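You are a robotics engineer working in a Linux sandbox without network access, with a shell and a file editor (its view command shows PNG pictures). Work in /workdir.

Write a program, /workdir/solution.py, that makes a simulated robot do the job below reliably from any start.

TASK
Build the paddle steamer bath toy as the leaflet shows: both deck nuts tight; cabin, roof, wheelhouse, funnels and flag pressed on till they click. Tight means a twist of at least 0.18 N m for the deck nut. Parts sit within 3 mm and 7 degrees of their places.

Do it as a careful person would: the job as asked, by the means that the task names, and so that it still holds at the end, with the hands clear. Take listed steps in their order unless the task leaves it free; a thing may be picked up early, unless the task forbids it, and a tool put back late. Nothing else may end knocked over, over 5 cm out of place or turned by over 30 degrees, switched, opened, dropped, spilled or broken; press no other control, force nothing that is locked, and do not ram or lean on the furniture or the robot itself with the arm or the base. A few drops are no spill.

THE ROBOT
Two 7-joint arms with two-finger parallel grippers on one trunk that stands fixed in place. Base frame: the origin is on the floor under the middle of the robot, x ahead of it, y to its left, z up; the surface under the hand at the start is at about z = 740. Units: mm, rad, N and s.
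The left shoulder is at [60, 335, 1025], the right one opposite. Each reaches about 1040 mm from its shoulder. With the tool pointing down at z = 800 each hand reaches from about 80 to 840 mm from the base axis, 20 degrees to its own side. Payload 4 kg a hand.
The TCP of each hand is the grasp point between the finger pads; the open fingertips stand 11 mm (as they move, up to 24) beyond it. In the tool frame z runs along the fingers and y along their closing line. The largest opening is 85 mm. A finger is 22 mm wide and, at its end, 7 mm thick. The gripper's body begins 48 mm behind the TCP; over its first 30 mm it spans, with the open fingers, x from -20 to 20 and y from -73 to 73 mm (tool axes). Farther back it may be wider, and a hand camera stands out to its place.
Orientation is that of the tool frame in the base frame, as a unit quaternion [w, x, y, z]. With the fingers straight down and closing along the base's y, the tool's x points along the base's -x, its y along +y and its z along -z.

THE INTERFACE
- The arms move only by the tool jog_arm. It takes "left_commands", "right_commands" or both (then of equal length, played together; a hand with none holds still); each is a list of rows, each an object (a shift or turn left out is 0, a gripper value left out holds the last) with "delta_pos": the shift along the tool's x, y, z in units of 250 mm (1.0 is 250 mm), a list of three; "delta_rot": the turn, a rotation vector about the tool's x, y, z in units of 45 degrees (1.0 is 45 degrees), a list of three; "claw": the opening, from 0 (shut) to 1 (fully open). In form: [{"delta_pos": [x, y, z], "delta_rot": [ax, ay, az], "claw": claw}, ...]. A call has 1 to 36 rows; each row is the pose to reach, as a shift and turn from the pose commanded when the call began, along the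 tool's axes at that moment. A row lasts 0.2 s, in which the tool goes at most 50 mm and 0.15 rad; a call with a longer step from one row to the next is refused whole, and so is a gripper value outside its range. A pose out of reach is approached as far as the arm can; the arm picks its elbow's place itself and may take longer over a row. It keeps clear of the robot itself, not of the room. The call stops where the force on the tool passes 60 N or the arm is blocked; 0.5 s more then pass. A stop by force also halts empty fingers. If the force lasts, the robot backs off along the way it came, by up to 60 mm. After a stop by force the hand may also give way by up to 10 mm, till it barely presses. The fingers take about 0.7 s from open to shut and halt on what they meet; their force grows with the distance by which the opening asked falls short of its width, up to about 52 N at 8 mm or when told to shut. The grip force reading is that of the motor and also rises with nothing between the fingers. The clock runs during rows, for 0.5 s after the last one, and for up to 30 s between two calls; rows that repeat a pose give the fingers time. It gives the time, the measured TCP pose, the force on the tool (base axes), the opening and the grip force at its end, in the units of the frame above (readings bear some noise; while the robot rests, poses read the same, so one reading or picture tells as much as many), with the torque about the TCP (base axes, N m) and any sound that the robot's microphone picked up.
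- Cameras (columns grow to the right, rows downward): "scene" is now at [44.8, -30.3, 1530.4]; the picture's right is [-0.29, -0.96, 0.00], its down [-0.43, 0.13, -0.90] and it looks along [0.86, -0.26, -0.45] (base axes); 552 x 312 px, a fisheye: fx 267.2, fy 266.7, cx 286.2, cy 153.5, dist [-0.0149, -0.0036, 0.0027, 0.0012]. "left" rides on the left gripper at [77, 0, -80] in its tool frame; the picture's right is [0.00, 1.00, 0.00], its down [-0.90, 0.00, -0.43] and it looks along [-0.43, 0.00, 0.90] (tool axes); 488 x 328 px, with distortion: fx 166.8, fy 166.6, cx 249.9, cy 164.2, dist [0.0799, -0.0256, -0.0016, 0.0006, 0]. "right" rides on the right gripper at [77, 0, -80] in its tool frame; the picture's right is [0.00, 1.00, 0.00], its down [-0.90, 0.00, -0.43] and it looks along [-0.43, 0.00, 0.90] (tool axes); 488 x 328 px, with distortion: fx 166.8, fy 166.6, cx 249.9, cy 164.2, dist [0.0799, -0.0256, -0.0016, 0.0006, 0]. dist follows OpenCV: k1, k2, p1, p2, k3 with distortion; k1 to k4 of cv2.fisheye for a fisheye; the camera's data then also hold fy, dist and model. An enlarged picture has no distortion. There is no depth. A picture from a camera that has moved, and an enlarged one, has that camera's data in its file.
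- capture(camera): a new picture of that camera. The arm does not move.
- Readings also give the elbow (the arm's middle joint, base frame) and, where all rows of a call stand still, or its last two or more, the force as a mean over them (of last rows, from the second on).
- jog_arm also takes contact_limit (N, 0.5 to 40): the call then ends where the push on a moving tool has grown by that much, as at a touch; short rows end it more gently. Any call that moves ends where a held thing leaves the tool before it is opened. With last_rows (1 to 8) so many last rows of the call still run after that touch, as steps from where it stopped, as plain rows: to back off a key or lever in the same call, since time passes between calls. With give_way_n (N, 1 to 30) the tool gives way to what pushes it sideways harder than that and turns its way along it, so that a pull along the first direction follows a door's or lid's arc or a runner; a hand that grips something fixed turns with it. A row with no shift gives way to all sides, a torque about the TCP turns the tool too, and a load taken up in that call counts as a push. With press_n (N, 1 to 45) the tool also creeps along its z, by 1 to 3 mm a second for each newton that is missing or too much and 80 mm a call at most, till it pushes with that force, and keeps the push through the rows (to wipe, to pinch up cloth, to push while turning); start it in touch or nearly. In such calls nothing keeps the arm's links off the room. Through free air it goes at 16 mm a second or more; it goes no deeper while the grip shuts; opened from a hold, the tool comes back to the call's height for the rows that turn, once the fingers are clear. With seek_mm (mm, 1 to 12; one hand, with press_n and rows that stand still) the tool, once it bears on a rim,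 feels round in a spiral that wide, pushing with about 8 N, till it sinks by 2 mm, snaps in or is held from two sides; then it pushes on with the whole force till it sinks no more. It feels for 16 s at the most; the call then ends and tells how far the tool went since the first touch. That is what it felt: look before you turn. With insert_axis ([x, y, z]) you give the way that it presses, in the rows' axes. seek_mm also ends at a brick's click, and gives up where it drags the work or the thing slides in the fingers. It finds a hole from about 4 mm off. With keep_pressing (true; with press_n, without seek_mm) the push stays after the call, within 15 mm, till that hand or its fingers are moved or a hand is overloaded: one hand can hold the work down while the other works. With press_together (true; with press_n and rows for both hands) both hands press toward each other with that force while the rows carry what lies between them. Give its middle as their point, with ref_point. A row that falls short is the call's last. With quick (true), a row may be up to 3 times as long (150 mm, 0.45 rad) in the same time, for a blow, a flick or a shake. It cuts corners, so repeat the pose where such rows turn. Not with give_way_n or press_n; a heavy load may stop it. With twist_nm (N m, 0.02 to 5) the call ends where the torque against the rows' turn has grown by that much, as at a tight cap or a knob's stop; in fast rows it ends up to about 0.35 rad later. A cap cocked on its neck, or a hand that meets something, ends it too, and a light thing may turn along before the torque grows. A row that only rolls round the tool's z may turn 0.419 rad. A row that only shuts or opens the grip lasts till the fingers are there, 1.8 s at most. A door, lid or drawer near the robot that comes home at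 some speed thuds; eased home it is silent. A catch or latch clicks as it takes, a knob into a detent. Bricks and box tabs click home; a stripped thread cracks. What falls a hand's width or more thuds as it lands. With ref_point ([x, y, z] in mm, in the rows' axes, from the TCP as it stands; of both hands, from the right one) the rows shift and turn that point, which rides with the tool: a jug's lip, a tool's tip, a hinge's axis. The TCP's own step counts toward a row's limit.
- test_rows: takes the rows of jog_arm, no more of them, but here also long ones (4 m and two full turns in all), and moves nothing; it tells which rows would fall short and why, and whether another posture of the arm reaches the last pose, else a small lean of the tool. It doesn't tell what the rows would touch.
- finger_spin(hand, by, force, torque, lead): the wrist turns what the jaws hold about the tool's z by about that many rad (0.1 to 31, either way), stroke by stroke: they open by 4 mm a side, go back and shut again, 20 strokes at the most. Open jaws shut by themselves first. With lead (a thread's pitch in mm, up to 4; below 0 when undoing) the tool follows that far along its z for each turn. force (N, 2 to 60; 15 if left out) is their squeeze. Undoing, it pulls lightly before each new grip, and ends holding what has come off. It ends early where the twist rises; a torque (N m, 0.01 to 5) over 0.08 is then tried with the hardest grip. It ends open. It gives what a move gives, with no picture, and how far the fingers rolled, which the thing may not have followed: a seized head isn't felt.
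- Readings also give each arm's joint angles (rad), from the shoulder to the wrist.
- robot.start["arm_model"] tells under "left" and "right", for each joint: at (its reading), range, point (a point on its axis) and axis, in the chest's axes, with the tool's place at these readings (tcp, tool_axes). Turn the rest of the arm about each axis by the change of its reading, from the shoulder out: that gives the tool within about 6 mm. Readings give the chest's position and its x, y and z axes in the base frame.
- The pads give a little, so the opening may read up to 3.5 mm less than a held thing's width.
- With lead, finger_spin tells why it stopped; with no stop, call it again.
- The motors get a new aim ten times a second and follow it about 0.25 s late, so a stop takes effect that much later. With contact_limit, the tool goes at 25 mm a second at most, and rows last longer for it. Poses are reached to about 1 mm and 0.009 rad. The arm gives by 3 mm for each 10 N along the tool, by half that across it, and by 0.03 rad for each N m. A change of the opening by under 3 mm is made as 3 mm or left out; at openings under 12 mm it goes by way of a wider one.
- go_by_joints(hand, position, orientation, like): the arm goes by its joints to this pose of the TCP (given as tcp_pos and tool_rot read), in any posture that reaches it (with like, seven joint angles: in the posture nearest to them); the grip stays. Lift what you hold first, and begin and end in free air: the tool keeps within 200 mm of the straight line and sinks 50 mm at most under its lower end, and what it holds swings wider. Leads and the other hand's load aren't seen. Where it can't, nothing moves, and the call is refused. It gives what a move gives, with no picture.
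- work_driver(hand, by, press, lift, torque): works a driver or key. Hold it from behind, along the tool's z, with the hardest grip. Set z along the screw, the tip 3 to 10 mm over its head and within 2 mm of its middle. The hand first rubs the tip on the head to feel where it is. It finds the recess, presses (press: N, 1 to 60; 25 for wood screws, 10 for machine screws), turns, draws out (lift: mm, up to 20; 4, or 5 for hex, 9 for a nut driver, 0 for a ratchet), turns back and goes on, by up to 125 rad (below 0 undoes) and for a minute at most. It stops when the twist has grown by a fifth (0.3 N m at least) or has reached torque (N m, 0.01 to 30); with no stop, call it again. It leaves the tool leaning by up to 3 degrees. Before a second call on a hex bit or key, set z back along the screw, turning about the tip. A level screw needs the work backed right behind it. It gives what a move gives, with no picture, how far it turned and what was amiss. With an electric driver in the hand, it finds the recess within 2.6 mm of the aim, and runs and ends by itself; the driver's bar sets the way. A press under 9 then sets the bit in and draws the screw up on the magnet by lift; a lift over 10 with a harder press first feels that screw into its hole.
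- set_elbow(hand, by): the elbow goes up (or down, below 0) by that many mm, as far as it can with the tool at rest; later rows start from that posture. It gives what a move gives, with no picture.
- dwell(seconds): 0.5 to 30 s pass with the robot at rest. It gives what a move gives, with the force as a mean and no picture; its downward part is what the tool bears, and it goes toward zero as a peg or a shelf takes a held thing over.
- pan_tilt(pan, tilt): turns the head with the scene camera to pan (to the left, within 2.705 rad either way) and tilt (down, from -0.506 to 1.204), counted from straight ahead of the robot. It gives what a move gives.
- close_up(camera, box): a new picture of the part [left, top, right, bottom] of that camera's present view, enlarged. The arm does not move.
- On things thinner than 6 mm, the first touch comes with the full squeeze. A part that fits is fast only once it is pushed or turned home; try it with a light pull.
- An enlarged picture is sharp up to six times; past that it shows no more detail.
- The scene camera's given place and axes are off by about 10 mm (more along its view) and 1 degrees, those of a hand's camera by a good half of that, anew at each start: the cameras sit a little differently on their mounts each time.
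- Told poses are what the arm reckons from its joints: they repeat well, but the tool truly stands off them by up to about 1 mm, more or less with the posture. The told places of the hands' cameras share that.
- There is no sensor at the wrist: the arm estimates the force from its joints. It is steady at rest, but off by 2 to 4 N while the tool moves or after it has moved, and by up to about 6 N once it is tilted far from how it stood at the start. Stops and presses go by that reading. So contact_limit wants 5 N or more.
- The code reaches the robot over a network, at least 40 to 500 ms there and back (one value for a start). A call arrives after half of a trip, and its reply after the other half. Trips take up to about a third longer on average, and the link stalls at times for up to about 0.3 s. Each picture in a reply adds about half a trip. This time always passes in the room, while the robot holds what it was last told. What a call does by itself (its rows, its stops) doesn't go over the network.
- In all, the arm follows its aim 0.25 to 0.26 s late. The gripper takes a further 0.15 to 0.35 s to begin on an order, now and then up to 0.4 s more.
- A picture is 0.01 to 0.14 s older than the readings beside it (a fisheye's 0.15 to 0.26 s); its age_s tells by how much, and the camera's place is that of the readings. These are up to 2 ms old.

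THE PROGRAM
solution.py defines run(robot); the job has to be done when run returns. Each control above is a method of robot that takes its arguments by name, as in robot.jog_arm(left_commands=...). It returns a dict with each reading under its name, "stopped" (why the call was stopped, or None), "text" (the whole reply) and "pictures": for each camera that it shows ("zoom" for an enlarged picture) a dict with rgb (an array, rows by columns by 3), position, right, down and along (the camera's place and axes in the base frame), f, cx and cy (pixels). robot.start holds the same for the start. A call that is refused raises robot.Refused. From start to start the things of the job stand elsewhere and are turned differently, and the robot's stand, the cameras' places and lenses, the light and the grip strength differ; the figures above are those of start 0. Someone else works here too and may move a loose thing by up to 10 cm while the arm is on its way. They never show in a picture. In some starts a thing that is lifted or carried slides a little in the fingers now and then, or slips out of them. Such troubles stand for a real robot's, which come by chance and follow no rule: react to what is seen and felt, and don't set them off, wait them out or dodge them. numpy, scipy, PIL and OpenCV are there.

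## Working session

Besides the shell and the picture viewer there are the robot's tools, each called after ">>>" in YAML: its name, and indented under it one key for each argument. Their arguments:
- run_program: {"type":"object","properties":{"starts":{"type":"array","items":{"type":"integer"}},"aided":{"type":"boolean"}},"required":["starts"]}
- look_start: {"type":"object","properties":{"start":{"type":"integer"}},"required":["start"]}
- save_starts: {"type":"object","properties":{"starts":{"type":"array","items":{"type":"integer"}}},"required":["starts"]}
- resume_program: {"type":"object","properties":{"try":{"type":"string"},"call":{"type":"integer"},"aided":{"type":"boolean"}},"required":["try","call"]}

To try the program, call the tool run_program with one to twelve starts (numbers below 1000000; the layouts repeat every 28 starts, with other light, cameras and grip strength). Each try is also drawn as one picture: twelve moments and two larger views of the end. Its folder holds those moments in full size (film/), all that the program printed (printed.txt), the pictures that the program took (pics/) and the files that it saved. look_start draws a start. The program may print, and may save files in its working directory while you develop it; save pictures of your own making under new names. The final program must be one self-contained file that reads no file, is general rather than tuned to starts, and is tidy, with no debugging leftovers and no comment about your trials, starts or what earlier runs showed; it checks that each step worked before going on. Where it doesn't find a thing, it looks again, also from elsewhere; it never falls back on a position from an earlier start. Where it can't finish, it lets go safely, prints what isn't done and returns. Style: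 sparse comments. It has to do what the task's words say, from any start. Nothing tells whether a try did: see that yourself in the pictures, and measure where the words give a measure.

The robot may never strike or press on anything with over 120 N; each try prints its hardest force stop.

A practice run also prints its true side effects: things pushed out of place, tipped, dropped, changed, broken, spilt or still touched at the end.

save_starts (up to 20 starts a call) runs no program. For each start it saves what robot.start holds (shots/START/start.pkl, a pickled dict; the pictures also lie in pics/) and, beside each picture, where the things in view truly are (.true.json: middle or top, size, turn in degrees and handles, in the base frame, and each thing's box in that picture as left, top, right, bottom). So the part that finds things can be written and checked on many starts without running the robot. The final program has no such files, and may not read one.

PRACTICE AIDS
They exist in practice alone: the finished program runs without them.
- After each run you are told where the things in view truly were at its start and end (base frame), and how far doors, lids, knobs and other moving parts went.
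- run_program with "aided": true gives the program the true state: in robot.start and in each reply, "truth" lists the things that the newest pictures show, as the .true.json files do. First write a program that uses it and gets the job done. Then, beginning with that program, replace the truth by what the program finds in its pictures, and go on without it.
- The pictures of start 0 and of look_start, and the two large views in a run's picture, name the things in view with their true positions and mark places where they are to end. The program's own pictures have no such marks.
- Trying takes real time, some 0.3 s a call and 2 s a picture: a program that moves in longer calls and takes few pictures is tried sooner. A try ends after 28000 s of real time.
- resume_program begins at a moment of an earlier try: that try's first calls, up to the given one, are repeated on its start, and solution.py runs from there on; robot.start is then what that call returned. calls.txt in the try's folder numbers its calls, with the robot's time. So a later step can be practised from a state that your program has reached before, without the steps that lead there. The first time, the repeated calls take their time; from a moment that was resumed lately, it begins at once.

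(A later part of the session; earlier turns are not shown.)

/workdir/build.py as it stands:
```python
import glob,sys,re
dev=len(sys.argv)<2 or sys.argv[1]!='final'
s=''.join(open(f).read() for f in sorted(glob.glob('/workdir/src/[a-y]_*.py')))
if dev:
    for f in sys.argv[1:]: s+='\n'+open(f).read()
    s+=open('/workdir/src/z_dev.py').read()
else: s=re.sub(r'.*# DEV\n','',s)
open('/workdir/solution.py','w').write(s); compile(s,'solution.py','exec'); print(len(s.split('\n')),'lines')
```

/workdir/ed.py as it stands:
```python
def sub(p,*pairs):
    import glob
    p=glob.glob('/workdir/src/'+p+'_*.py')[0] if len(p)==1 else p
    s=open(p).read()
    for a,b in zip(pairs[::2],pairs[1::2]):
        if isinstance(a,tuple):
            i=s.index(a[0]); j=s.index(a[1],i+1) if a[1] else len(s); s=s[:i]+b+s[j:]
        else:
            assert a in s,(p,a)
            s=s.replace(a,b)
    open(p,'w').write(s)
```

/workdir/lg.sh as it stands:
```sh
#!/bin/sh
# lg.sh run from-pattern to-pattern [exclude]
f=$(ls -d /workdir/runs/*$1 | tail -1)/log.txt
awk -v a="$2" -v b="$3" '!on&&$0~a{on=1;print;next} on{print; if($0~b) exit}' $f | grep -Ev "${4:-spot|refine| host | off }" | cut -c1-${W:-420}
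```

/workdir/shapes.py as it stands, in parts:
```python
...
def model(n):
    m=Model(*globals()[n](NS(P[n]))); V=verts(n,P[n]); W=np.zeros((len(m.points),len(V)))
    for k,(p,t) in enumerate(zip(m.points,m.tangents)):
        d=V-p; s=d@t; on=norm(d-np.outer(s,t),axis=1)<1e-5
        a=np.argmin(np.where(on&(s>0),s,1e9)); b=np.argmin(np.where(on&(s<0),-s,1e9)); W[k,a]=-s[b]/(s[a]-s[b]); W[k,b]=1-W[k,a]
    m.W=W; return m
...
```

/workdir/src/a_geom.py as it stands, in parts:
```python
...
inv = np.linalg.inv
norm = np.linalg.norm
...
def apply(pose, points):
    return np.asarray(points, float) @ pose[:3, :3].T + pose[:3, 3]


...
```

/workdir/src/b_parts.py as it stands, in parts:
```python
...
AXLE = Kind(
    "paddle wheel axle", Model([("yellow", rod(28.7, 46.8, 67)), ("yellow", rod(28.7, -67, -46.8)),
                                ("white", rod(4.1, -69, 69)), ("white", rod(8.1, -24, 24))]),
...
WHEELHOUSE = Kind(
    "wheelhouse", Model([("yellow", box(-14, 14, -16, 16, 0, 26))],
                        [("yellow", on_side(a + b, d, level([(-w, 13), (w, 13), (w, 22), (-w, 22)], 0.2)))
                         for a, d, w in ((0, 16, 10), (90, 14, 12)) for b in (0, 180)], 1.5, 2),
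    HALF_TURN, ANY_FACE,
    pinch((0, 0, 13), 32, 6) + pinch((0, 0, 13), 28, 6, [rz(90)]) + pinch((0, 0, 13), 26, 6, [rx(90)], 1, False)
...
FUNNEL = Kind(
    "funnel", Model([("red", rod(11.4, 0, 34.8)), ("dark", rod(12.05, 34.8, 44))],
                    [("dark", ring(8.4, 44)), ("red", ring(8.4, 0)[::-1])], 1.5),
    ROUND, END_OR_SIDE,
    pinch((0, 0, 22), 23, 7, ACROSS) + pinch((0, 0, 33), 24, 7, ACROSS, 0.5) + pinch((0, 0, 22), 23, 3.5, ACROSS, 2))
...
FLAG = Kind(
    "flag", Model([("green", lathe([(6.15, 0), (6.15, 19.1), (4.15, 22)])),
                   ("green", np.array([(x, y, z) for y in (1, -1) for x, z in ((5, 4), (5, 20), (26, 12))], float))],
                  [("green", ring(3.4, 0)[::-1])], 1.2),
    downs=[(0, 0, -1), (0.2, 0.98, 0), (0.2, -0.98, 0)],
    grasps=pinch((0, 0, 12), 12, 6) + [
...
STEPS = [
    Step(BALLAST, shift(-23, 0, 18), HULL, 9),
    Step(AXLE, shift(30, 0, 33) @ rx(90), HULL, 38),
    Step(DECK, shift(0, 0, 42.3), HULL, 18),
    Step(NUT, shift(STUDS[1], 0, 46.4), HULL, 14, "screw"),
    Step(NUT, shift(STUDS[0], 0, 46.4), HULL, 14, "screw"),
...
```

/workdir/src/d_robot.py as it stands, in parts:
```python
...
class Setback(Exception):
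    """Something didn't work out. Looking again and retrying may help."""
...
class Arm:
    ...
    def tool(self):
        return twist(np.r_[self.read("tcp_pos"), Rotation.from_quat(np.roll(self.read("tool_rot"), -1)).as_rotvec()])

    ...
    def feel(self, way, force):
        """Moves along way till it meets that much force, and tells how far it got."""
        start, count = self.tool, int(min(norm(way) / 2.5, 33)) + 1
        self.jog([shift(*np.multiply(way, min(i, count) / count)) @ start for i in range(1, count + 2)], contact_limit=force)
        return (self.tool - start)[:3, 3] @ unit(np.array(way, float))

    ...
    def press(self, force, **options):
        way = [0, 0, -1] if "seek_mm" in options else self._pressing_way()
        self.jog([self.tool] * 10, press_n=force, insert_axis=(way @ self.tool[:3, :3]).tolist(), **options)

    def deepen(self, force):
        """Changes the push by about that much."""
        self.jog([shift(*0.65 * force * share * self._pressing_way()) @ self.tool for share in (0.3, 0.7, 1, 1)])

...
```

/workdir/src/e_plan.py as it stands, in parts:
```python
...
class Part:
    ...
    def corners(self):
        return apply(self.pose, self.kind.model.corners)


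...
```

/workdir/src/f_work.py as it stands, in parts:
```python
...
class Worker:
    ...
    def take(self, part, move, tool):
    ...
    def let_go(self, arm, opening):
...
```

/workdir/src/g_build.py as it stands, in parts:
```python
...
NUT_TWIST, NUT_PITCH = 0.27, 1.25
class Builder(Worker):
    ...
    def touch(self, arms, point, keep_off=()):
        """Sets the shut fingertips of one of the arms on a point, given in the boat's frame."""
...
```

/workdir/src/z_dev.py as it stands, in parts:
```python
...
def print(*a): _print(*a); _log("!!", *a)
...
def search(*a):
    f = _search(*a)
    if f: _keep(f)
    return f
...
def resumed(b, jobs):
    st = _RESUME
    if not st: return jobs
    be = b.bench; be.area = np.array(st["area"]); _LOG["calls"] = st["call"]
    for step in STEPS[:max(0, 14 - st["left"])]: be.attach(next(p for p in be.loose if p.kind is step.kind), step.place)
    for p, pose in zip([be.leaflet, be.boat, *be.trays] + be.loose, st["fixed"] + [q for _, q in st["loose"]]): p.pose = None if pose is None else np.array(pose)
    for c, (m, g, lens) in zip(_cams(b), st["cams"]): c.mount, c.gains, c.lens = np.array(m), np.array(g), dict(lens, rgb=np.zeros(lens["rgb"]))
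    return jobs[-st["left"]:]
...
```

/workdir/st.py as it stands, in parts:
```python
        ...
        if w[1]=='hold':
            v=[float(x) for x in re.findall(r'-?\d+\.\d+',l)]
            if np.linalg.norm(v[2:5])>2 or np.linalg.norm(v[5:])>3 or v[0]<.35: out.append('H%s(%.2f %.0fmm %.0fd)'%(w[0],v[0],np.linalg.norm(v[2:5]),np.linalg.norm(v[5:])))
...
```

```bash
cd /workdir && grep -ho "heard: [^|]*" runs/*/log.txt | sort | uniq -c; grep -l "pop" runs/*/log.txt runs/*/printed.txt; W=200 sh lg.sh 024_start162 "ACTION bring cabin" "ACTION bring mast" "spot|refine| off |sight|jog . [0-9]| boat | host |plan|hold|error" | cut -c1-170; tail -5 runs/024_start162/calls.txt | cut -c1-200; ls runs/024_start162
```

```text
    107 heard: snap
      8 heard: snap 
      1 heard: snap, pop
      2 heard: thud
runs/024_start162/log.txt
#196 ACTION bring cabin 949.2
  c297 jog r contact=7 833.3 -209.7 772.4 F -1 -3 6 o 72.3 2 
  c305 jog r contact=6 754.7 -12.6 771.5 F -3 -0 3 o 57.0 40 
  c318 jog l contact=7 753.0 -4.6 769.6 F -0 0 0 o 66.6 0 
  c340 jog l contact=8 641.0 118.9 818.2 F -2 -0 8 o 51.8 42 
#234 LEFT cabin 2.04
  c341 jog l press_n=20 641.0 118.9 818.0 F -2 0 21 o 51.8 42 
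#234 PRESSED cabin 1.84
#238 RESULT cabin 0.94 1.00 <0.2 -0.3 1.6 r 0.2 -0.5 0.1>
#238 ACTION press_home cabin 1073.9
  c354 jog l contact=7 638.4 112.6 856.2 F 0 0 1 o 0.0 35 
  c355 jog l contact=6 638.3 113.3 848.0 F 0 1 1 o 0.0 33 TOUCH
  c356 jog l press_n=20 638.2 113.3 847.7 F -4 3 21 o 0.0 33 
  c357 jog l press_n=32 637.8 113.6 846.7 F -5 4 33 o 0.0 33 heard: snap
#244 RESULT cabin 0.69 1.00 <-0.1 0.3 1.7 r 1.5 -0.4 -0.0>
CHECKPOINT 6 call 364 t 1106.9
#244 ACTION bring cabin roof 1106.9
  c372 jog r contact=7 765.5 -232.3 761.5 F -0 -2 3 o 66.6 0 
  c391 jog r contact=8 631.7 88.4 839.6 F 0 -2 3 o 51.8 42 
#270 LEFT cabin roof 0.45
  c392 jog r press_n=20 632.0 87.9 838.7 F -1 -2 20 o 51.8 43 
#270 PRESSED cabin roof -0.45
#274 RESULT cabin roof 0.85 1.00 <0.1 0.3 1.2 r -0.7 0.3 -0.1>
#274 ACTION press_home cabin roof 1171.3
  c408 jog l contact=7 639.5 112.3 870.9 F 0 -0 1 o 0.0 34 
  c409 jog l contact=6 639.7 112.0 863.1 F -0 0 2 o 0.0 35 TOUCH
  c410 jog l press_n=20 639.6 111.9 862.8 F -2 1 21 o 0.0 33 
  c411 jog l press_n=32 639.1 112.3 861.8 F -3 2 34 o 0.0 33 heard: snap
#279 RESULT cabin roof 0.76 1.00 <0.1 -0.4 -0.3 r 0.9 -0.2 0.1>
CHECKPOINT 7 call 418 t 1210.7
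#279 ACTION bring wheelhouse 1210.7
  c430 jog r contact=7 855.7 -321.2 772.9 F 2 -3 3 o 41.6 0 
  c450 jog r contact=8 643.4 146.1 863.9 F -2 -3 1 o 28.2 43 TOUCH
#304 LEFT wheelhouse 5.87
  c451 jog r contact=12 643.6 146.3 863.9 F -1 -2 1 o 28.2 43 TOUCH
  c453 jog r press_n=12 seek_mm=3 645.0 146.4 857.7 F 1 -2 4 o 28.2 43 the right tool went since the first touch: [1.4, -0.1, -6.4] | heard: snap | stopped in row 10 (rig
#304 SOUGHT wheelhouse -0.33
  c454 jog r press_n=20 644.9 146.7 857.7 F 3 -0 20 o 28.2 43 
#304 PRESSED wheelhouse -0.33
#308 RESULT wheelhouse 0.90 1.00 <-0.9 -0.1 -0.3 r 0.5 0.1 0.3>
CHECKPOINT 8 call 462 t 1294.0
#308 ACTION bring funnel 1294.0
  c468 jog r contact=7 715.3 -111.6 770.5 F -0 -2 2 o 32.3 0 
  c490 jog r contact=8 635.7 94.4 862.6 F 1 -2 0 o 23.7 43 TOUCH
#330 LEFT funnel 10.04
  c491 jog r contact=12 635.8 94.8 862.7 F 1 -1 0 o 23.7 42 TOUCH
  c493 jog r press_n=12 seek_mm=3 636.3 94.6 855.2 F 1 -2 2 o 23.7 43 the right tool went since the first touch: [0.8, 0.1, -7.2] | stopped in row 10 (right hand): it san
#330 SOUGHT funnel 2.64
#334 RESULT funnel 0.75 1.00 <-0.7 -0.2 3.2 r -0.2 -0.3 0.0>
#334 ACTION press_home funnel 1356.1
  c508 jog l contact=7 640.1 112.3 906.2 F 0 -0 1 o 0.0 35 
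  c509 jog l contact=6 640.3 112.7 897.1 F 0 0 5 o 0.0 33 
  c510 jog l press_n=20 639.9 112.0 895.9 F -2 1 21 o 0.0 32 heard: snap
#339 RESULT funnel 0.76 1.00 <0.2 -0.9 2.0 r 0.4 0.3 0.0>
CHECKPOINT 9 call 517 t 1396.2
#339 ACTION bring funnel 1396.2
  c528 jog r contact=7 704.1 -178.0 782.9 F -0 -2 0 o 36.8 0 
  c544 jog r contact=8 630.7 80.4 868.5 F -2 -2 8 o 22.7 43 
#363 LEFT funnel 2.75
  c545 jog r press_n=20 630.3 80.1 868.1 F -3 -2 21 o 22.7 43 
#363 PRESSED funnel 2.35
#367 RESULT funnel 0.74 0.93 <0.6 0.2 3.5 r -0.3 0.2 -0.0>
#367 ACTION press_home funnel 1461.6
  c560 jog l contact=7 632.4 83.4 906.7 F 0 0 1 o 0.0 35 
  c561 jog l contact=6 632.2 83.4 897.1 F -1 1 6 o 0.0 33 
  c562 jog l press_n=20 631.7 83.1 896.7 F -1 1 20 o 0.0 33 
  c563 jog l press_n=32 631.1 83.5 895.5 F -3 2 34 o 0.0 33 heard: snap, pop
#372 RESULT funnel 0.78 1.00 <0.8 -0.4 1.7 r -0.1 0.4 -0.0>
CHECKPOINT 10 call 570 t 1500.8
#372 ACTION bring mast 1500.8
804 1988.3 s close_up
805 1988.9 s close_up
806 1989.5 s close_up
807 1990.7 s test_rows
808 1997.1 s jog_arm
calls.txt
film
film.png
log.pkl
log.txt
pics
printed.txt
solution.py
```

```bash
cd /workdir && for r in runs/024_start14[01] runs/024_start162; do grep -B1 -h " fin " $r/log.txt | grep -v '^--' | sed -E 's/by=22 force=20 torque=0.2[57] lead=1.25 //; s/fingers rolled//; s/the twist at the wrist//' | awk '{$1="";print}' | cut -c1-170; done; grep -h "RESULT deck nut" runs/024_start140/log.txt; grep -h "RESULT" runs/024*/log.txt | grep -E "mast|basket|rudder|axle|ballast|T deck 0" | awk '{$1="";print}' | sort | cut -c8-80 | paste - - | column -t -s$'\t'
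```

```text
 jog r contact=7 563.8 -57.5 813.0 F 0 1 1 o 41.6 0
 fin r 561.8 -57.1 810.6 F -0 1 0 o 38.4 0 : 11.956 | strokes: 6
 jog r contact=7 561.4 -57.2 813.0 F -0 2 -0 o 38.4 0
 fin r 561.3 -57.2 810.4 F 1 2 0 o 38.4 0 : 9.896 | strokes: 7
 jog r contact=7 562.2 -57.3 812.7 F 1 1 0 o 38.4 0
 fin r 558.2 -57.0 809.8 F -1 0 0 o 40.4 0 : 13.614 | strokes: 5
 jog r contact=7 558.6 -56.6 813.1 F -0 0 -1 o 40.4 0
 fin r 558.7 -57.0 813.6 F 1 0 1 o 39.6 0 : 0.716 | strokes: 2 | stopped: rose to the torque asked for
 jog l contact=7 648.2 93.6 813.5 F 0 1 1 o 40.8 0
 fin l 636.8 100.4 811.7 F -0 0 0 o 39.2 0 : 13.265 | strokes: 5
 jog l contact=7 636.6 100.4 813.1 F -1 0 -1 o 39.2 0
 fin l 638.2 101.2 811.7 F -1 0 2 o 0.0 40 : 3.142 | strokes: 2 | stopped: the grip shut on nothing
 jog l contact=7 614.6 110.8 813.5 F 0 0 2 o 40.8 0
 fin l 609.4 113.0 811.8 F -1 0 -1 o 39.2 0 : 17.977 | strokes: 6
 jog l contact=7 609.1 113.1 813.2 F -1 1 -1 o 39.6 0
 fin l 607.4 113.9 813.1 F -0 1 0 o 39.6 0 : 3.351 | strokes: 4 | stopped: rose to the torque asked for
 jog r contact=7 601.0 -8.5 812.7 F -3 -1 -0 o 41.2 0
 fin r 599.1 -8.8 811.3 F -2 -2 -1 o 39.6 0 : 13.265 | strokes: 5
 jog r contact=7 598.9 -8.7 812.8 F -1 -2 -2 o 39.6 0
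 fin r 600.9 -6.5 811.7 F -2 -1 0 o 38.8 0 : 11.432 | strokes: 6
 jog r contact=7 600.7 -6.9 812.8 F -1 -1 0 o 38.8 0
 fin r 597.1 -9.1 811.5 F -0 -1 1 o 38.4 0 : 12.427 | strokes: 6 | stopped: rose to the torque asked for
 jog l contact=7 602.9 163.3 813.5 F -2 1 -0 o 40.8 0
 fin l 590.4 164.5 811.9 F -2 1 -0 o 40.4 0 : 17.977 | strokes: 6
 jog l contact=7 589.9 164.6 813.2 F -3 2 -1 o 40.4 0
 fin l 571.5 164.9 813.8 F -1 1 0 o 40.4 0 : 12.741 | strokes: 5
 jog l contact=7 571.5 164.9 813.9 F -1 1 0 o 40.4 0
 fin l 565.4 163.6 814.5 F -2 1 1 o 39.6 0 : 12.566 | strokes: 5
 jog l contact=7 565.2 163.7 813.7 F -2 0 0 o 39.6 0
 fin l 564.5 160.8 815.9 F -2 1 0 o 38.4 0 : 2.077 | strokes: 3 | stopped: rose to the torque asked for
 jog r contact=7 615.7 24.7 812.7 F 3 -2 2 o 41.3 0
 fin r 616.7 26.8 811.4 F -0 -0 1 o 38.7 0 : 14.399 | strokes: 7
 jog r contact=7 617.4 26.5 813.2 F 0 -1 1 o 38.7 0
 fin r 617.1 26.8 811.4 F -0 -2 0 o 40.0 0 : 13.963 | strokes: 5
 jog r contact=7 616.9 26.7 812.7 F -0 -2 -1 o 40.0 0
 fin r 615.0 26.8 811.9 F 0 -1 3 o 39.7 0 : 8.308 | strokes: 5 | stopped: rose to the torque asked for
 jog l contact=7 704.1 175.8 813.6 F 1 -0 1 o 41.3 0
 fin l 683.8 185.6 812.2 F 1 -0 0 o 39.0 0 : 16.232 | strokes: 6
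 jog l contact=7 683.8 185.4 813.6 F 0 0 -0 o 39.0 0
 fin l 677.8 189.9 811.8 F 1 1 -1 o 38.4 0 : 12.566 | strokes: 5
 jog l contact=7 677.6 190.0 813.1 F 1 1 -1 o 38.4 0
 fin l 677.1 192.9 813.2 F 0 0 -0 o 40.0 0 : 13.369 | strokes: 7 | stopped: rose to the torque asked for
#139 RESULT deck nut 0.70 1.00 <-0.0 0.1 7.8 r -0.2 0.3 -0.0>
#144 RESULT deck nut 0.74 1.00 <-0.0 -0.0 7.5 r -0.1 -0.1 0.0>
#148 RESULT deck nut 0.75 0.78 <-0.2 -0.2 0.4 r 0.0 0.1 0.0>
#176 RESULT deck nut 0.51 1.00 <-0.2 0.5 5.1 r -0.7 -0.3 0.0>
#181 RESULT deck nut 0.67 1.00 <0.2 0.1 7.9 r 0.1 0.3 0.0>
#188 RESULT deck nut 0.77 1.00 <-0.5 -0.6 3.8 r 0.6 0.1 0.0>
#193 RESULT deck nut 0.76 1.00 <0.4 -0.7 5.5 r 0.6 -0.1 -0.0>
#198 RESULT deck nut 0.74 0.75 <0.1 -0.7 -0.4 r 0.8 -0.2 -0.0>bash: column: command not found
```

```bash
cd /workdir && python3 - <<'E'
from ed import sub
sub('g',("        height = (arm.tool + part.seat","            reply ="),'''        tight = (arm.tool + part.seat - part.pose)[2, 3]
        # The fingers follow the nut down, but stay above the mast's socket.
        for height in np.maximum(arm.tool[2, 3] - 2 * np.arange(6), tight + 4.5):
            arm.feel([0, 0, height - arm.tool[2, 3]], 7)
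''',
("    def press_home(","    def screw_down"),'''    def press_on(self, kind, place):
        """Presses ever harder on top of a part, placed in the boat's frame, until there is a click."""
        self.link.clicked = False
        arm = self.touch(self.arms, apply(place, [0, 0, kind.model.corners[:, 2].max()]))
        for force in (20, 32, 45):
            if not self.link.clicked:
                arm.press(force)
        if not self.link.clicked:
            arm.deepen(9)
        self.let_go(arm, 0)
        return arm

    def press_home(self, part, step):
        arm = self.press_on(step.kind, inv(self.bench.boat.pose) @ part.pose)
        part.fast = self.link.clicked
        return arm

''',
'''    def stand_back(self):''','''    def check_catches(self):
        """Presses the top parts once more if a catch was heard to let go."""
        for kind, place in self.bench.built:
            if self.link.catches < CATCHES and kind in (WHEELHOUSE, FUNNEL, FLAG):
                self.press_on(kind, place)
        if self.link.catches < CATCHES:
            raise Setback("a catch has let go")

    def stand_back(self):''',
'''NUT_TWIST, NUT_PITCH = 0.27, 1.25
''','''NUT_TWIST, NUT_PITCH = 0.27, 1.25
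CATCHES = sum(step.fastening == "click" for step in STEPS)
''',
'''    jobs = resumed(''','''    jobs += [("last check of the catches", builder.check_catches)]
    jobs = resumed(''')
sub('d','''        self.robot, self.state, self.clicked = robot, dict(robot.start), False
''','''        self.robot, self.state = robot, dict(robot.start)
        self.clicked, self.catches = False, 0
''','''        self.clicked |= bool(re.search("heard:.*(snap|click)", reply["text"]))
''','''        sounds = "".join(re.findall("heard:.*", reply["text"]))
        clicks = len(re.findall("snap|click", sounds))
        self.clicked |= clicks > 0
        self.catches += clicks - sounds.count("pop")
''','"""The robot and its latest readings."""','"""The robot, its latest readings, and the catches it has heard take."""')
sub('z','if left > 15: return','left -= 1\n    if left > 15: return','return jobs[-st["left"]:]','b.link.catches = st.get("catches", sum(s.fastening == "click" for s in STEPS[:max(0, 14 - st["left"])]))\n    return jobs[-st["left"] - 1:]',
 'st = dict(left=left,','st = dict(left=left, catches=b.link.catches,')
E
python3 build.py; for r in runs/024*/log.txt runs/023*/log.txt; do echo -n "$(grep -c snap $r) "; done; echo; grep -h "RESULT" runs/024*/log.txt | grep -E "mast|basket|rudder|axle|ballast|T deck 0" | awk '{$1="";print}' | sort | sed 's/RESULT //; s/paddle wheel//; s/lookout//; s/ block//' | paste - - -
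```

```text
1920 lines
6 6 0 6 6 6 6 7 6 0 6 6 6 0 0 
 ballast 0.61 0.86 <0.6 0.3 -1.7 r 0.2 -0.8 -0.2>	 ballast 0.62 0.80 <0.9 0.2 -2.2 r -0.3 0.9 -0.1>	 ballast 0.64 0.80 <1.0 0.1 -1.9 r -0.2 1.1 0.4>
 ballast 0.70 0.80 <0.4 0.1 -1.6 r -0.1 0.9 0.2>	 ballast 0.74 0.83 <-0.7 -0.0 -1.4 r -0.1 -1.1 0.0>	 ballast 0.76 0.81 <0.8 -0.5 -1.2 r -0.1 0.9 0.1>
 ballast 0.78 0.81 <0.8 -0.3 -1.5 r -0.1 1.2 0.3>	 deck 0.79 0.85 <0.7 0.2 0.6 r 0.2 0.0 -0.0>	 deck 0.87 0.87 <0.1 0.9 -0.3 r 0.1 0.2 -0.0>
 deck 0.89 0.86 <0.8 0.1 0.6 r 0.1 -0.1 0.0>	 deck 0.96 0.84 <0.7 -0.2 0.2 r 0.2 0.1 0.3>	 deck 0.96 0.86 <-0.7 0.9 -0.6 r 0.1 0.5 0.1>
 deck 0.96 0.86 <0.6 -0.7 0.5 r -0.0 0.1 0.1>	 deck 0.97 0.85 <0.0 0.8 -0.5 r 0.1 0.0 -0.0>	  basket 0.86 0.91 <-0.1 -0.2 -0.8 r 1.0 0.6 0.0>
  basket 0.94 1.00 <-0.2 -0.2 -0.3 r 0.4 0.3 0.0>	  basket 0.96 0.90 <0.1 -0.1 -1.4 r 0.3 0.0 0.0>	  basket 0.99 0.90 <-0.2 0.0 -1.5 r -0.4 -0.5 0.0>
  basket 0.99 0.90 <-0.4 -0.1 -2.2 r -0.1 -0.8 0.0>	  basket 0.99 0.90 <0.0 -0.1 -1.4 r 0.1 -0.5 -0.0>	  basket 1.00 1.00 <0.1 0.1 -0.3 r 0.7 0.1 0.0>
 mast 0.75 0.81 <-0.1 0.1 -2.5 r -0.5 -0.2 0.0>	 mast 0.75 0.83 <-0.1 0.2 -2.2 r -0.4 -0.1 0.0>	 mast 0.75 0.86 <0.4 0.2 -1.4 r 0.0 0.5 0.0>
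 mast 0.76 0.85 <0.1 0.4 -1.6 r -0.5 0.0 -0.0>	 mast 0.77 0.82 <0.1 0.1 -2.2 r -0.3 0.1 -0.0>	 mast 0.77 0.83 <0.2 0.1 -0.7 r -0.1 0.3 -0.0>
 mast 0.80 0.86 <0.4 0.6 -1.9 r -0.1 -0.2 0.0>	  axle 0.72 0.86 <-0.5 -0.0 0.0 r 0.0 0.1 0.0>	  axle 0.75 0.82 <0.7 0.1 0.8 r 0.2 1.1 0.0>
  axle 0.77 0.84 <-0.3 -0.2 -0.8 r 0.2 -0.2 -0.0>	  axle 0.77 0.86 <-0.3 -0.3 0.3 r -0.3 -0.3 0.0>	  axle 0.82 0.85 <-0.2 -0.6 -0.4 r 0.0 -0.2 -0.0>
  axle 0.83 0.84 <0.1 0.7 0.8 r -0.1 0.3 -0.0>	  axle 0.88 0.84 <-0.2 0.5 -0.1 r -0.2 0.2 -0.0>	 rudder 0.84 0.87 <0.6 0.1 0.7 h -45.7 2.4 -53.1>
 rudder 0.86 0.82 <0.6 -0.1 0.4 h -45.0 2.8 -46.3>	 rudder 0.88 0.81 <0.2 -0.9 -0.3 h -73.4 3.9 -92.9>	 rudder 0.90 0.89 <0.1 -0.6 0.6 h -103.8 3.6 -97.0>
 rudder 0.92 0.81 <-0.1 -0.8 0.1 h -103.4 4.1 -95.6>	 rudder 0.93 0.78 <-0.1 -0.1 -2.1 r -0.3 0.9 -0.6>	 rudder 0.94 0.75 <0.2 0.3 -2.5 r -0.1 0.5 1.8>
 rudder 0.94 0.76 <0.2 -0.8 -0.2 h -56.5 3.0 -69.6>	 rudder 0.94 0.77 <0.8 -0.2 1.0 r 0.3 2.7 0.9>	 rudder 0.95 0.72 <0.2 -0.4 -0.6 r 0.3 2.6 0.9>
 rudder 0.95 0.88 <0.2 -0.4 0.8 h -57.3 3.4 -74.6>	 rudder 0.96 0.65 <0.8 0.2 -0.3 r -0.0 3.5 0.1>	 rudder 0.96 0.78 <0.0 -0.9 -0.2 h -76.1 4.2 -90.4>
 rudder 0.96 0.86 <0.1 -0.6 0.5 h -76.8 4.0 -90.1>	 rudder 0.96 0.89 <0.3 -0.5 0.8 h -73.7 4.1 -96.2>	 rudder 0.98 0.79 <1.0 -2.2 -0.2 r 0.9 3.9 -0.9>
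 rudder 0.99 0.69 <0.5 0.3 -0.4 r 0.6 3.5 0.4>		
```

>>> run_program:
  starts: [171,148,149,151,152,154,156,158]

```text
start 171: the program ran to its end; ended at 1723 s after 607 calls; force stops 0; side effects: none; picture: runs/025_start171/film.png
truly, at the start (base frame, mm): steamer hull middle [698.0, 144.0, 770.0], turned -55.0 degrees; ballast block middle [577.0, 367.0, 757.0], turned -90.0 degrees; paddle wheel axle middle [713.0, 395.0, 773.0], turned -89.0 degrees; steamer deck middle [665.0, 506.0, 754.0], turned 1.0 degrees; steamer mast middle [725.0, -298.0, 793.0], turned -90.0 degrees; lookout basket middle [630.0, -52.0, 747.0], turned 115.0 degrees; steamer rudder middle [560.0, -294.0, 751.0], turned 58.0 degrees; deck nut middle [577.0, -128.0, 752.0], turned -90.0 degrees; deck nut middle [582.0, -207.0, 752.0], turned 93.0 degrees; steamer cabin middle [775.0, -220.0, 762.0], turned 84.0 degrees; cabin roof middle [705.0, -158.0, 754.0], turned -90.0 degrees; steamer wheelhouse middle [979.0, -176.0, 753.0], turned 46.0 degrees; steamer funnel middle [722.0, -58.0, 751.0], turned 108.0 degrees; steamer funnel middle [631.0, -253.0, 755.0], turned -146.0 degrees; mast flag middle [678.0, -251.0, 748.0], turned -19.0 degrees; green toy tray middle [685.0, -210.0, 760.0], turned -90.0 degrees
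truly, at the end (base frame, mm): steamer hull middle [580.0, 117.0, 770.0], turned -105.0 degrees; ballast block middle [589.0, 147.0, 758.0], turned -105.0 degrees; paddle wheel axle middle [575.0, 96.0, 773.0], turned -105.0 degrees; steamer deck middle [582.0, 125.0, 792.0], turned -105.0 degrees; steamer mast middle [725.0, -298.0, 793.0], turned -90.0 degrees; lookout basket middle [630.0, -52.0, 747.0], turned 115.0 degrees; steamer rudder middle [562.0, -293.0, 751.0], turned 53.0 degrees; deck nut middle [556.0, 26.0, 795.0], turned -32.0 degrees; deck nut middle [601.0, 194.0, 795.0], turned 70.0 degrees; steamer cabin middle [579.0, 110.0, 805.0], turned 75.0 degrees; cabin roof middle [579.0, 110.0, 828.0], turned -105.0 degrees; steamer wheelhouse middle [587.0, 142.0, 841.0], turned 75.0 degrees; steamer funnel middle [722.0, -58.0, 751.0], turned 108.0 degrees; steamer funnel middle [631.0, -253.0, 755.0], turned -146.0 degrees; mast flag middle [678.0, -252.0, 748.0], turned -19.0 degrees
Trying again: the fingers missed the wheelhouse
Trying again: no plan for the funnel holds
Trying again: no plan for the funnel holds
Trying again: no plan for the funnel holds
Stopped: no plan for the funnel holds. Not done: funnel, funnel, mast, lookout basket, flag, rudder, last check of the catches.

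start 148: the program ran to its end; ended at 1658 s after 793 calls; force stops 0; side effects: none; picture: runs/025_start148/film.png
truly, at the start (base frame, mm): steamer hull middle [674.0, -4.0, 770.0], turned 168.0 degrees; ballast block middle [568.0, 174.0, 753.0], turned -63.0 degrees; paddle wheel axle middle [745.0, 217.0, 771.0], turned 164.0 degrees; steamer deck middle [684.0, 382.0, 754.0], turned 0.0 degrees; steamer mast middle [721.0, -398.0, 793.0], turned -91.0 degrees; lookout basket middle [592.0, -343.0, 751.0], turned 72.0 degrees; steamer rudder middle [675.0, -399.0, 749.0], turned 135.0 degrees; deck nut middle [589.0, -135.0, 748.0], turned -26.0 degrees; deck nut middle [581.0, -210.0, 752.0], turned 112.0 degrees; steamer cabin middle [880.0, -299.0, 758.0], turned -81.0 degrees; cabin roof middle [704.0, -258.0, 754.0], turned -91.0 degrees; steamer wheelhouse middle [783.0, -285.0, 757.0], turned 108.0 degrees; steamer funnel middle [645.0, -240.0, 755.0], turned 14.0 degrees; steamer funnel middle [712.0, -343.0, 755.0], turned -110.0 degrees; mast flag middle [673.0, -344.0, 748.0], turned 81.0 degrees; grey toy tray middle [685.0, 331.0, 745.0], turned -90.0 degrees
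truly, at the end (base frame, mm): steamer hull middle [644.0, 21.0, 770.0], turned -91.0 degrees; ballast block middle [644.0, 52.0, 758.0], turned 89.0 degrees; paddle wheel axle middle [643.0, -1.0, 773.0], turned -90.0 degrees; steamer deck middle [645.0, 28.0, 792.0], turned -91.0 degrees; steamer mast middle [646.0, 140.0, 836.0], turned 17.0 degrees; lookout basket middle [646.0, 139.0, 854.0], turned -68.0 degrees; steamer rudder middle [642.0, -132.0, 771.0], turned -91.0 degrees; deck nut middle [645.0, 101.0, 795.0], turned 29.0 degrees; deck nut middle [643.0, -73.0, 795.0], turned 111.0 degrees; steamer cabin middle [644.0, 13.0, 805.0], turned -91.0 degrees; cabin roof middle [644.0, 13.0, 828.0], turned -91.0 degrees; steamer wheelhouse middle [645.0, 46.0, 841.0], turned -91.0 degrees; steamer funnel middle [644.0, -21.0, 850.0], turned 179.0 degrees; steamer funnel middle [644.0, 11.0, 850.0], turned -180.0 degrees; mast flag middle [646.0, 130.0, 880.0], turned -91.0 degrees
The steamer is built.

start 149: the program ran to its end; ended at 1600 s after 706 calls; force stops 0; side effects: none; picture: runs/025_start149/film.png
truly, at the start (base frame, mm): steamer hull middle [694.0, -88.0, 770.0], turned 172.0 degrees; ballast block middle [612.0, 232.0, 757.0], turned 101.0 degrees; paddle wheel axle middle [694.0, 192.0, 771.0], turned -176.0 degrees; steamer deck middle [681.0, 331.0, 754.0], turned 3.0 degrees; steamer mast middle [725.0, -448.0, 793.0], turned -90.0 degrees; lookout basket middle [566.0, -409.0, 751.0], turned -168.0 degrees; steamer rudder middle [598.0, -446.0, 771.0], turned 0.0 degrees; deck nut middle [595.0, -296.0, 752.0], turned 88.0 degrees; deck nut middle [669.0, -440.0, 752.0], turned 164.0 degrees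; steamer cabin middle [883.0, -316.0, 758.0], turned 97.0 degrees; cabin roof middle [705.0, -308.0, 754.0], turned -90.0 degrees; steamer wheelhouse middle [804.0, -395.0, 757.0], turned -123.0 degrees; steamer funnel middle [703.0, -214.0, 751.0], turned -114.0 degrees; steamer funnel middle [733.0, -400.0, 755.0], turned 119.0 degrees; mast flag middle [653.0, -320.0, 748.0], turned -100.0 degrees; grey toy tray middle [684.0, 279.0, 745.0], turned -87.0 degrees
truly, at the end (base frame, mm): steamer hull middle [602.0, -38.0, 770.0], turned -91.0 degrees; ballast block middle [602.0, -6.0, 758.0], turned 89.0 degrees; paddle wheel axle middle [601.0, -59.0, 773.0], turned -91.0 degrees; steamer deck middle [603.0, -30.0, 792.0], turned -91.0 degrees; steamer mast middle [604.0, 83.0, 836.0], turned -152.0 degrees; lookout basket middle [604.0, 83.0, 854.0], turned -174.0 degrees; steamer rudder middle [600.0, -190.0, 771.0], turned -91.0 degrees; deck nut middle [603.0, 42.0, 795.0], turned -144.0 degrees; deck nut middle [600.0, -132.0, 795.0], turned 131.0 degrees; steamer cabin middle [602.0, -45.0, 805.0], turned 89.0 degrees; cabin roof middle [602.0, -45.0, 828.0], turned -91.0 degrees; steamer wheelhouse middle [603.0, -12.0, 841.0], turned -91.0 degrees; steamer funnel middle [602.0, -47.0, 850.0], turned -166.0 degrees; steamer funnel middle [602.0, -79.0, 850.0], turned -167.0 degrees; mast flag middle [604.0, 73.0, 880.0], turned -91.0 degrees
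The steamer is built.

start 151: the program ran to its end; ended at 1780 s after 699 calls; force stops 0; side effects: none; picture: runs/025_start151/film.png
truly, at the start (base frame, mm): steamer hull middle [715.0, -34.0, 770.0], turned 79.0 degrees; ballast block middle [612.0, 237.0, 757.0], turned -59.0 degrees; paddle wheel axle middle [747.0, 216.0, 773.0], turned -91.0 degrees; steamer deck middle [703.0, 329.0, 754.0], turned -1.0 degrees; steamer mast middle [725.0, -448.0, 793.0], turned -90.0 degrees; lookout basket middle [595.0, -410.0, 751.0], turned 11.0 degrees; steamer rudder middle [598.0, -446.0, 771.0], turned 0.0 degrees; deck nut middle [574.0, -187.0, 748.0], turned -78.0 degrees; deck nut middle [577.0, -336.0, 752.0], turned -90.0 degrees; steamer cabin middle [788.0, -308.0, 762.0], turned -90.0 degrees; cabin roof middle [705.0, -308.0, 754.0], turned -90.0 degrees; steamer wheelhouse middle [862.0, -385.0, 753.0], turned 117.0 degrees; steamer funnel middle [731.0, -401.0, 755.0], turned 4.0 degrees; steamer funnel middle [635.0, -334.0, 766.0], turned -90.0 degrees; mast flag middle [650.0, -390.0, 755.0], turned 0.0 degrees; green toy tray middle [685.0, -360.0, 760.0], turned -90.0 degrees
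truly, at the end (base frame, mm): steamer hull middle [599.0, -17.0, 770.0], turned -64.0 degrees; ballast block middle [585.0, 10.0, 758.0], turned -63.0 degrees; paddle wheel axle middle [609.0, -37.0, 773.0], turned -63.0 degrees; steamer deck middle [596.0, -11.0, 792.0], turned -64.0 degrees; steamer mast middle [547.0, 90.0, 836.0], turned -3.0 degrees; lookout basket middle [547.0, 90.0, 854.0], turned 22.0 degrees; steamer rudder middle [598.0, -446.0, 771.0], turned 0.0 degrees; deck nut middle [641.0, -102.0, 795.0], turned -10.0 degrees; deck nut middle [563.0, 54.0, 795.0], turned 46.0 degrees; steamer cabin middle [602.0, -24.0, 805.0], turned -64.0 degrees; cabin roof middle [602.0, -24.0, 828.0], turned -64.0 degrees; steamer wheelhouse middle [588.0, 5.0, 841.0], turned 116.0 degrees; steamer funnel middle [617.0, -55.0, 850.0], turned -169.0 degrees; steamer funnel middle [603.0, -26.0, 850.0], turned -66.0 degrees; mast flag middle [551.0, 81.0, 880.0], turned -64.0 degrees
Trying again: there is no clear way to the rudder
Trying again: there is no clear way to the rudder
Trying again: there is no clear way to the rudder
Stopped: there is no clear way to the rudder. Not done: rudder, last check of the catches.

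start 152: the program ran to its end; ended at 1569 s after 697 calls; force stops 0; side effects: none; picture: runs/025_start152/film.png
truly, at the start (base frame, mm): steamer hull middle [686.0, 28.0, 770.0], turned -169.0 degrees; ballast block middle [587.0, 217.0, 753.0], turned 107.0 degrees; paddle wheel axle middle [690.0, 354.0, 773.0], turned 78.0 degrees; steamer deck middle [678.0, 448.0, 754.0], turned -7.0 degrees; steamer mast middle [725.0, -348.0, 793.0], turned -90.0 degrees; lookout basket middle [577.0, -294.0, 751.0], turned -90.0 degrees; steamer rudder middle [598.0, -346.0, 771.0], turned 0.0 degrees; deck nut middle [584.0, -124.0, 748.0], turned 72.0 degrees; deck nut middle [580.0, -212.0, 752.0], turned -60.0 degrees; steamer cabin middle [788.0, -208.0, 762.0], turned -90.0 degrees; cabin roof middle [705.0, -208.0, 754.0], turned -90.0 degrees; steamer wheelhouse middle [915.0, -261.0, 753.0], turned -74.0 degrees; steamer funnel middle [740.0, -125.0, 751.0], turned -96.0 degrees; steamer funnel middle [690.0, -303.0, 755.0], turned -168.0 degrees; mast flag middle [682.0, -110.0, 744.0], turned -27.0 degrees; green toy tray middle [685.0, -260.0, 760.0], turned -90.0 degrees
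truly, at the end (base frame, mm): steamer hull middle [644.0, 65.0, 770.0], turned -135.0 degrees; ballast block middle [666.0, 87.0, 758.0], turned 45.0 degrees; paddle wheel axle middle [628.0, 50.0, 773.0], turned 45.0 degrees; steamer deck middle [650.0, 70.0, 792.0], turned -136.0 degrees; steamer mast middle [730.0, 148.0, 836.0], turned -135.0 degrees; lookout basket middle [730.0, 148.0, 854.0], turned -124.0 degrees; steamer rudder middle [606.0, -343.0, 771.0], turned 1.0 degrees; deck nut middle [701.0, 121.0, 795.0], turned -26.0 degrees; deck nut middle [577.0, -1.0, 795.0], turned -34.0 degrees; steamer cabin middle [639.0, 60.0, 805.0], turned -136.0 degrees; cabin roof middle [639.0, 60.0, 828.0], turned -136.0 degrees; steamer wheelhouse middle [663.0, 83.0, 841.0], turned 44.0 degrees; steamer funnel middle [615.0, 36.0, 850.0], turned 162.0 degrees; steamer funnel middle [638.0, 59.0, 850.0], turned 149.0 degrees; mast flag middle [739.0, 145.0, 881.0], turned -20.0 degrees
Trying again: there is no clear way to the flag
Trying again: there is no clear way to the flag
Trying again: there is no clear way to the flag
Stopped: there is no clear way to the flag. Not done: flag, rudder, last check of the catches.

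start 154: the program ran to its end; ended at 1631 s after 761 calls; force stops 0; side effects: none; picture: runs/025_start154/film.png
truly, at the start (base frame, mm): steamer hull middle [716.0, 21.0, 770.0], turned -91.0 degrees; ballast block middle [580.0, 167.0, 753.0], turned 69.0 degrees; paddle wheel axle middle [732.0, 253.0, 773.0], turned -94.0 degrees; steamer deck middle [693.0, 368.0, 754.0], turned -4.0 degrees; steamer mast middle [725.0, -398.0, 793.0], turned -90.0 degrees; lookout basket middle [577.0, -344.0, 751.0], turned -90.0 degrees; steamer rudder middle [598.0, -396.0, 771.0], turned 0.0 degrees; deck nut middle [575.0, -139.0, 748.0], turned 83.0 degrees; deck nut middle [602.0, -219.0, 752.0], turned 44.0 degrees; steamer cabin middle [788.0, -258.0, 762.0], turned -90.0 degrees; cabin roof middle [705.0, -258.0, 754.0], turned -90.0 degrees; steamer wheelhouse middle [793.0, -370.0, 757.0], turned -90.0 degrees; steamer funnel middle [640.0, -155.0, 751.0], turned 89.0 degrees; steamer funnel middle [716.0, -167.0, 751.0], turned -117.0 degrees; mast flag middle [673.0, -334.0, 748.0], turned -157.0 degrees; green toy tray middle [685.0, -310.0, 760.0], turned -90.0 degrees
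truly, at the end (base frame, mm): steamer hull middle [604.0, 22.0, 770.0], turned -123.0 degrees; ballast block middle [621.0, 48.0, 758.0], turned 57.0 degrees; paddle wheel axle middle [593.0, 3.0, 773.0], turned -123.0 degrees; steamer deck middle [609.0, 29.0, 792.0], turned -123.0 degrees; steamer mast middle [670.0, 123.0, 836.0], turned -108.0 degrees; lookout basket middle [670.0, 123.0, 854.0], turned 76.0 degrees; steamer rudder middle [523.0, -107.0, 771.0], turned -121.0 degrees; deck nut middle [554.0, -57.0, 795.0], turned -9.0 degrees; deck nut middle [647.0, 89.0, 795.0], turned 179.0 degrees; steamer cabin middle [601.0, 16.0, 805.0], turned -123.0 degrees; cabin roof middle [601.0, 16.0, 828.0], turned -123.0 degrees; steamer wheelhouse middle [619.0, 44.0, 841.0], turned -123.0 degrees; steamer funnel middle [583.0, -12.0, 850.0], turned -167.0 degrees; steamer funnel middle [600.0, 15.0, 850.0], turned -175.0 degrees; mast flag middle [665.0, 115.0, 880.0], turned -122.0 degrees
Trying again: the boat is not where it was
The steamer is built.

start 156: the program ran to its end; ended at 1870 s after 811 calls; force stops 0; side effects: none; picture: runs/025_start156/film.png
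truly, at the start (base frame, mm): steamer hull middle [688.0, -1.0, 770.0], turned 153.0 degrees; ballast block middle [601.0, 269.0, 757.0], turned -81.0 degrees; paddle wheel axle middle [743.0, 238.0, 771.0], turned 152.0 degrees; steamer deck middle [684.0, 394.0, 754.0], turned 9.0 degrees; steamer mast middle [725.0, -398.0, 793.0], turned -90.0 degrees; lookout basket middle [567.0, -177.0, 747.0], turned -162.0 degrees; steamer rudder middle [643.0, -387.0, 749.0], turned -142.0 degrees; deck nut middle [603.0, -346.0, 752.0], turned 177.0 degrees; deck nut middle [601.0, -289.0, 752.0], turned 159.0 degrees; steamer cabin middle [788.0, -258.0, 762.0], turned -90.0 degrees; cabin roof middle [705.0, -258.0, 754.0], turned -90.0 degrees; steamer wheelhouse middle [877.0, -384.0, 753.0], turned -180.0 degrees; steamer funnel middle [635.0, -228.0, 766.0], turned -90.0 degrees; steamer funnel middle [697.0, -361.0, 755.0], turned 43.0 degrees; mast flag middle [669.0, -163.0, 744.0], turned -48.0 degrees; green toy tray middle [685.0, -310.0, 760.0], turned -90.0 degrees
truly, at the end (base frame, mm): steamer hull middle [612.0, 45.0, 770.0], turned -105.0 degrees; ballast block middle [621.0, 75.0, 758.0], turned -105.0 degrees; paddle wheel axle middle [606.0, 24.0, 773.0], turned 75.0 degrees; steamer deck middle [614.0, 53.0, 792.0], turned -106.0 degrees; steamer mast middle [644.0, 160.0, 836.0], turned -161.0 degrees; lookout basket middle [644.0, 161.0, 854.0], turned -8.0 degrees; steamer rudder middle [572.0, -102.0, 771.0], turned -105.0 degrees; deck nut middle [634.0, 123.0, 795.0], turned 82.0 degrees; deck nut middle [587.0, -45.0, 795.0], turned -114.0 degrees; steamer cabin middle [610.0, 38.0, 805.0], turned -106.0 degrees; cabin roof middle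 [610.0, 38.0, 828.0], turned -106.0 degrees; steamer wheelhouse middle [619.0, 70.0, 841.0], turned -106.0 degrees; steamer funnel middle [610.0, 36.0, 850.0], turned 80.0 degrees; steamer funnel middle [601.0, 6.0, 850.0], turned -150.0 degrees; mast flag middle [642.0, 151.0, 880.0], turned -105.0 degrees
Trying again: the hull has moved
The steamer is built.

start 158: the program ran to its end; ended at 1658 s after 791 calls; force stops 0; side effects: none; picture: runs/025_start158/film.png
truly, at the start (base frame, mm): steamer hull middle [687.0, 20.0, 770.0], turned -155.0 degrees; ballast block middle [599.0, 252.0, 757.0], turned -93.0 degrees; paddle wheel axle middle [747.0, 242.0, 773.0], turned -93.0 degrees; steamer deck middle [706.0, 356.0, 754.0], turned -3.0 degrees; steamer mast middle [717.0, -452.0, 793.0], turned -91.0 degrees; lookout basket middle [600.0, -387.0, 751.0], turned -87.0 degrees; steamer rudder middle [590.0, -448.0, 771.0], turned -1.0 degrees; deck nut middle [572.0, -279.0, 752.0], turned -91.0 degrees; deck nut middle [571.0, -337.0, 752.0], turned -91.0 degrees; steamer cabin middle [782.0, -313.0, 762.0], turned -91.0 degrees; cabin roof middle [699.0, -311.0, 754.0], turned -91.0 degrees; steamer wheelhouse middle [876.0, -374.0, 753.0], turned -7.0 degrees; steamer funnel middle [723.0, -391.0, 755.0], turned -41.0 degrees; steamer funnel middle [765.0, -403.0, 755.0], turned 92.0 degrees; mast flag middle [641.0, -301.0, 748.0], turned 163.0 degrees
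truly, at the end (base frame, mm): steamer hull middle [597.0, -27.0, 770.0], turned -90.0 degrees; ballast block middle [597.0, 4.0, 758.0], turned 90.0 degrees; paddle wheel axle middle [596.0, -49.0, 773.0], turned -90.0 degrees; steamer deck middle [598.0, -19.0, 792.0], turned -90.0 degrees; steamer mast middle [599.0, 93.0, 836.0], turned -26.0 degrees; lookout basket middle [599.0, 93.0, 854.0], turned 93.0 degrees; steamer rudder middle [597.0, -179.0, 771.0], turned -90.0 degrees; deck nut middle [598.0, 53.0, 795.0], turned 31.0 degrees; deck nut middle [597.0, -121.0, 795.0], turned -35.0 degrees; steamer cabin middle [598.0, -34.0, 805.0], turned 90.0 degrees; cabin roof middle [598.0, -34.0, 828.0], turned -90.0 degrees; steamer wheelhouse middle [598.0, -1.0, 841.0], turned 89.0 degrees; steamer funnel middle [598.0, -36.0, 850.0], turned 178.0 degrees; steamer funnel middle [598.0, -68.0, 850.0], turned -166.0 degrees; mast flag middle [598.0, 83.0, 880.0], turned -91.0 degrees
Trying again: the fingers missed the funnel
The steamer is built.
```

```bash
cd /workdir; python3 st.py 025; cat > dr.py <<'E'
"""dr.py RUNPREFIX: where the boat drifted"""
import sys,glob,re
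import numpy as np
for d in sorted(glob.glob('runs/'+sys.argv[1]+'*'),key=lambda d:int(d.split('start')[-1])):
    out=[];last=None;act=None;cur=None
    for l in list(open(d+'/log.txt'))+['x ACTION end end 0']:
        w=l.split()
        if len(w)<2: continue
        if w[1]=='sight':
            v=[float(x) for x in re.findall(r'-?\d+\.\d+',l.split('<')[1])]; cur=np.array([v[0],v[1],v[3]])
        if w[1]=='ACTION':
            if last is None: out.append(str(cur.round().astype(int)))
            elif np.linalg.norm((cur-last)*[1,1,2])>6: out.append(act+str((cur-last).round().astype(int)))
            last=cur; act=w[2][:2]+':'+w[-2][:4]
    print(d.split('start')[-1],re.sub(' +',' ',' '.join(out)))
E
python3 dr.py 025; python3 dr.py 023;  python3 dr.py 024
```

```text
148 L8 ..| cabi stage H#197(0.54 4mm 0d) pr *32 | roof H#247(0.88 4mm 0d) *20 | whee pr *32 | funn pr *32 | funn pr *20 | mast | bask | flag ri pr * | rudd stage H#493(0.71 0mm 5d) H#496(0.68 0mm 4d) ri [The steamer is built.]
149 L9 ..| cabi stage pr *45 | roof H#250(0.92 3mm 0d) pr *32 | whee *20 | funn pr *32 | funn pr *20 | mast | bask | flag H#419(0.65 1mm 6d) ri pr * | rudd H#451(0.75 2mm 2d) [The steamer is built.]
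151 L11 ..sc | cabi stage pr *32 | roof H#291(0.85 3mm 0d) pr *32 | whee pr *32 | funn *20 | funn pr *20 | mast | bask | flag *20 | rudd [there is no clear way to rudder] | rudd [there is no clear way to rudder] | rudd [there is no clear way to rudder] | rudd [Stopped: there is no clear way to rudder. Not done: rudder, ]
152 L12 ..| cabi stage H#211(0.80 16mm 0d) pr *32 | roof H#235(0.82 3mm 0d) pr *45 | whee stage pr *32 | funn pr *32 | funn S3.42 pr *20 | mast | bask | flag H#414(0.69 1mm 4d) ri [there is no clear way to flag] ri [there is no clear way to flag] ri [there is no clear way to flag] ri [Stopped: there is no clear way to flag. Not done: flag, rudd]
154 L14 | bloc | axle | deck H#112(0.64 3mm 0d) S-0.18 [boat is not where it was] | nut sc | nut H#163(0.86 2mm 0d) sc | cabi stage pr *32 | roof H#260(0.87 4mm 0d) pr *32 | whee *20 | funn pr *32 | funn pr *20 | mast | bask | flag ri pr *20 | rudd H#478(0.78 1mm 9d) ri [The steamer is built.]
156 L16 [hull has moved] ..| cabi stage H#244(0.79 5mm 0d) pr *32 | roof H#275(0.86 3mm 0d) pr *32 | whee pr *32 | funn *20 | funn pr *20 | mast | bask H#423(0.97 3mm 0d) | flag ri pr *20 | rudd stage H#490(0.96 2mm 2d) ri [The steamer is built.]
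158 L18 ..| cabi pr *32 | roof H#262(0.73 6mm 1d) pr *32 | whee H#284(0.46 2mm 0d) pr *32 | funn [fingers missed funnel] | funn S1.96 pr *20 | funn pr *20 | mast | bask | flag H#477(0.53 1mm 6d) ri * | rudd [The steamer is built.]
171 L3 H#46(0.90 4mm 1d) | bloc | axle | deck H#113(0.84 4mm 0d) | nut sc | nut sc | cabi pr *45 | roof H#258(0.89 5mm 0d) pr *20 | whee stage [fingers missed wheelhouse] | whee S3.62 pr *32 | funn [no plan for funnel holds] | funn [no plan for funnel holds] | funn [no plan for funnel holds] | funn [Stopped: no plan for funnel holds. Not done: funnel, funnel,]
148 [644 29 -90]
149 [600 -30 -90]
151 [619 -2 -75] sc:nut[-23 -9 14]
152 [ 643 71 -135]
154 [ 608 29 -120]
156 [ 612 52 -105]
158 [595 -20 -90]
171 [ 584 127 -105]
114 [ 612 16 -120]
140 [ 616 32 -120] sc:nut[-19 11 13] sc:nut[-5 3 3]
141 [601 92 -90] sc:nut[-20 -1 13]Traceback (most recent call last):
  File "/workdir/dr.py", line 12, in <module>
    if last is None: out.append(str(cur.round().astype(int)))
                                    ^^^^^^^^^
AttributeError: 'NoneType' object has no attribute 'round'
Traceback (most recent call last):
  File "/workdir/dr.py", line 12, in <module>
    if last is None: out.append(str(cur.round().astype(int)))
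                                    ^^^^^^^^^
AttributeError: 'NoneType' object has no attribute 'round'
```

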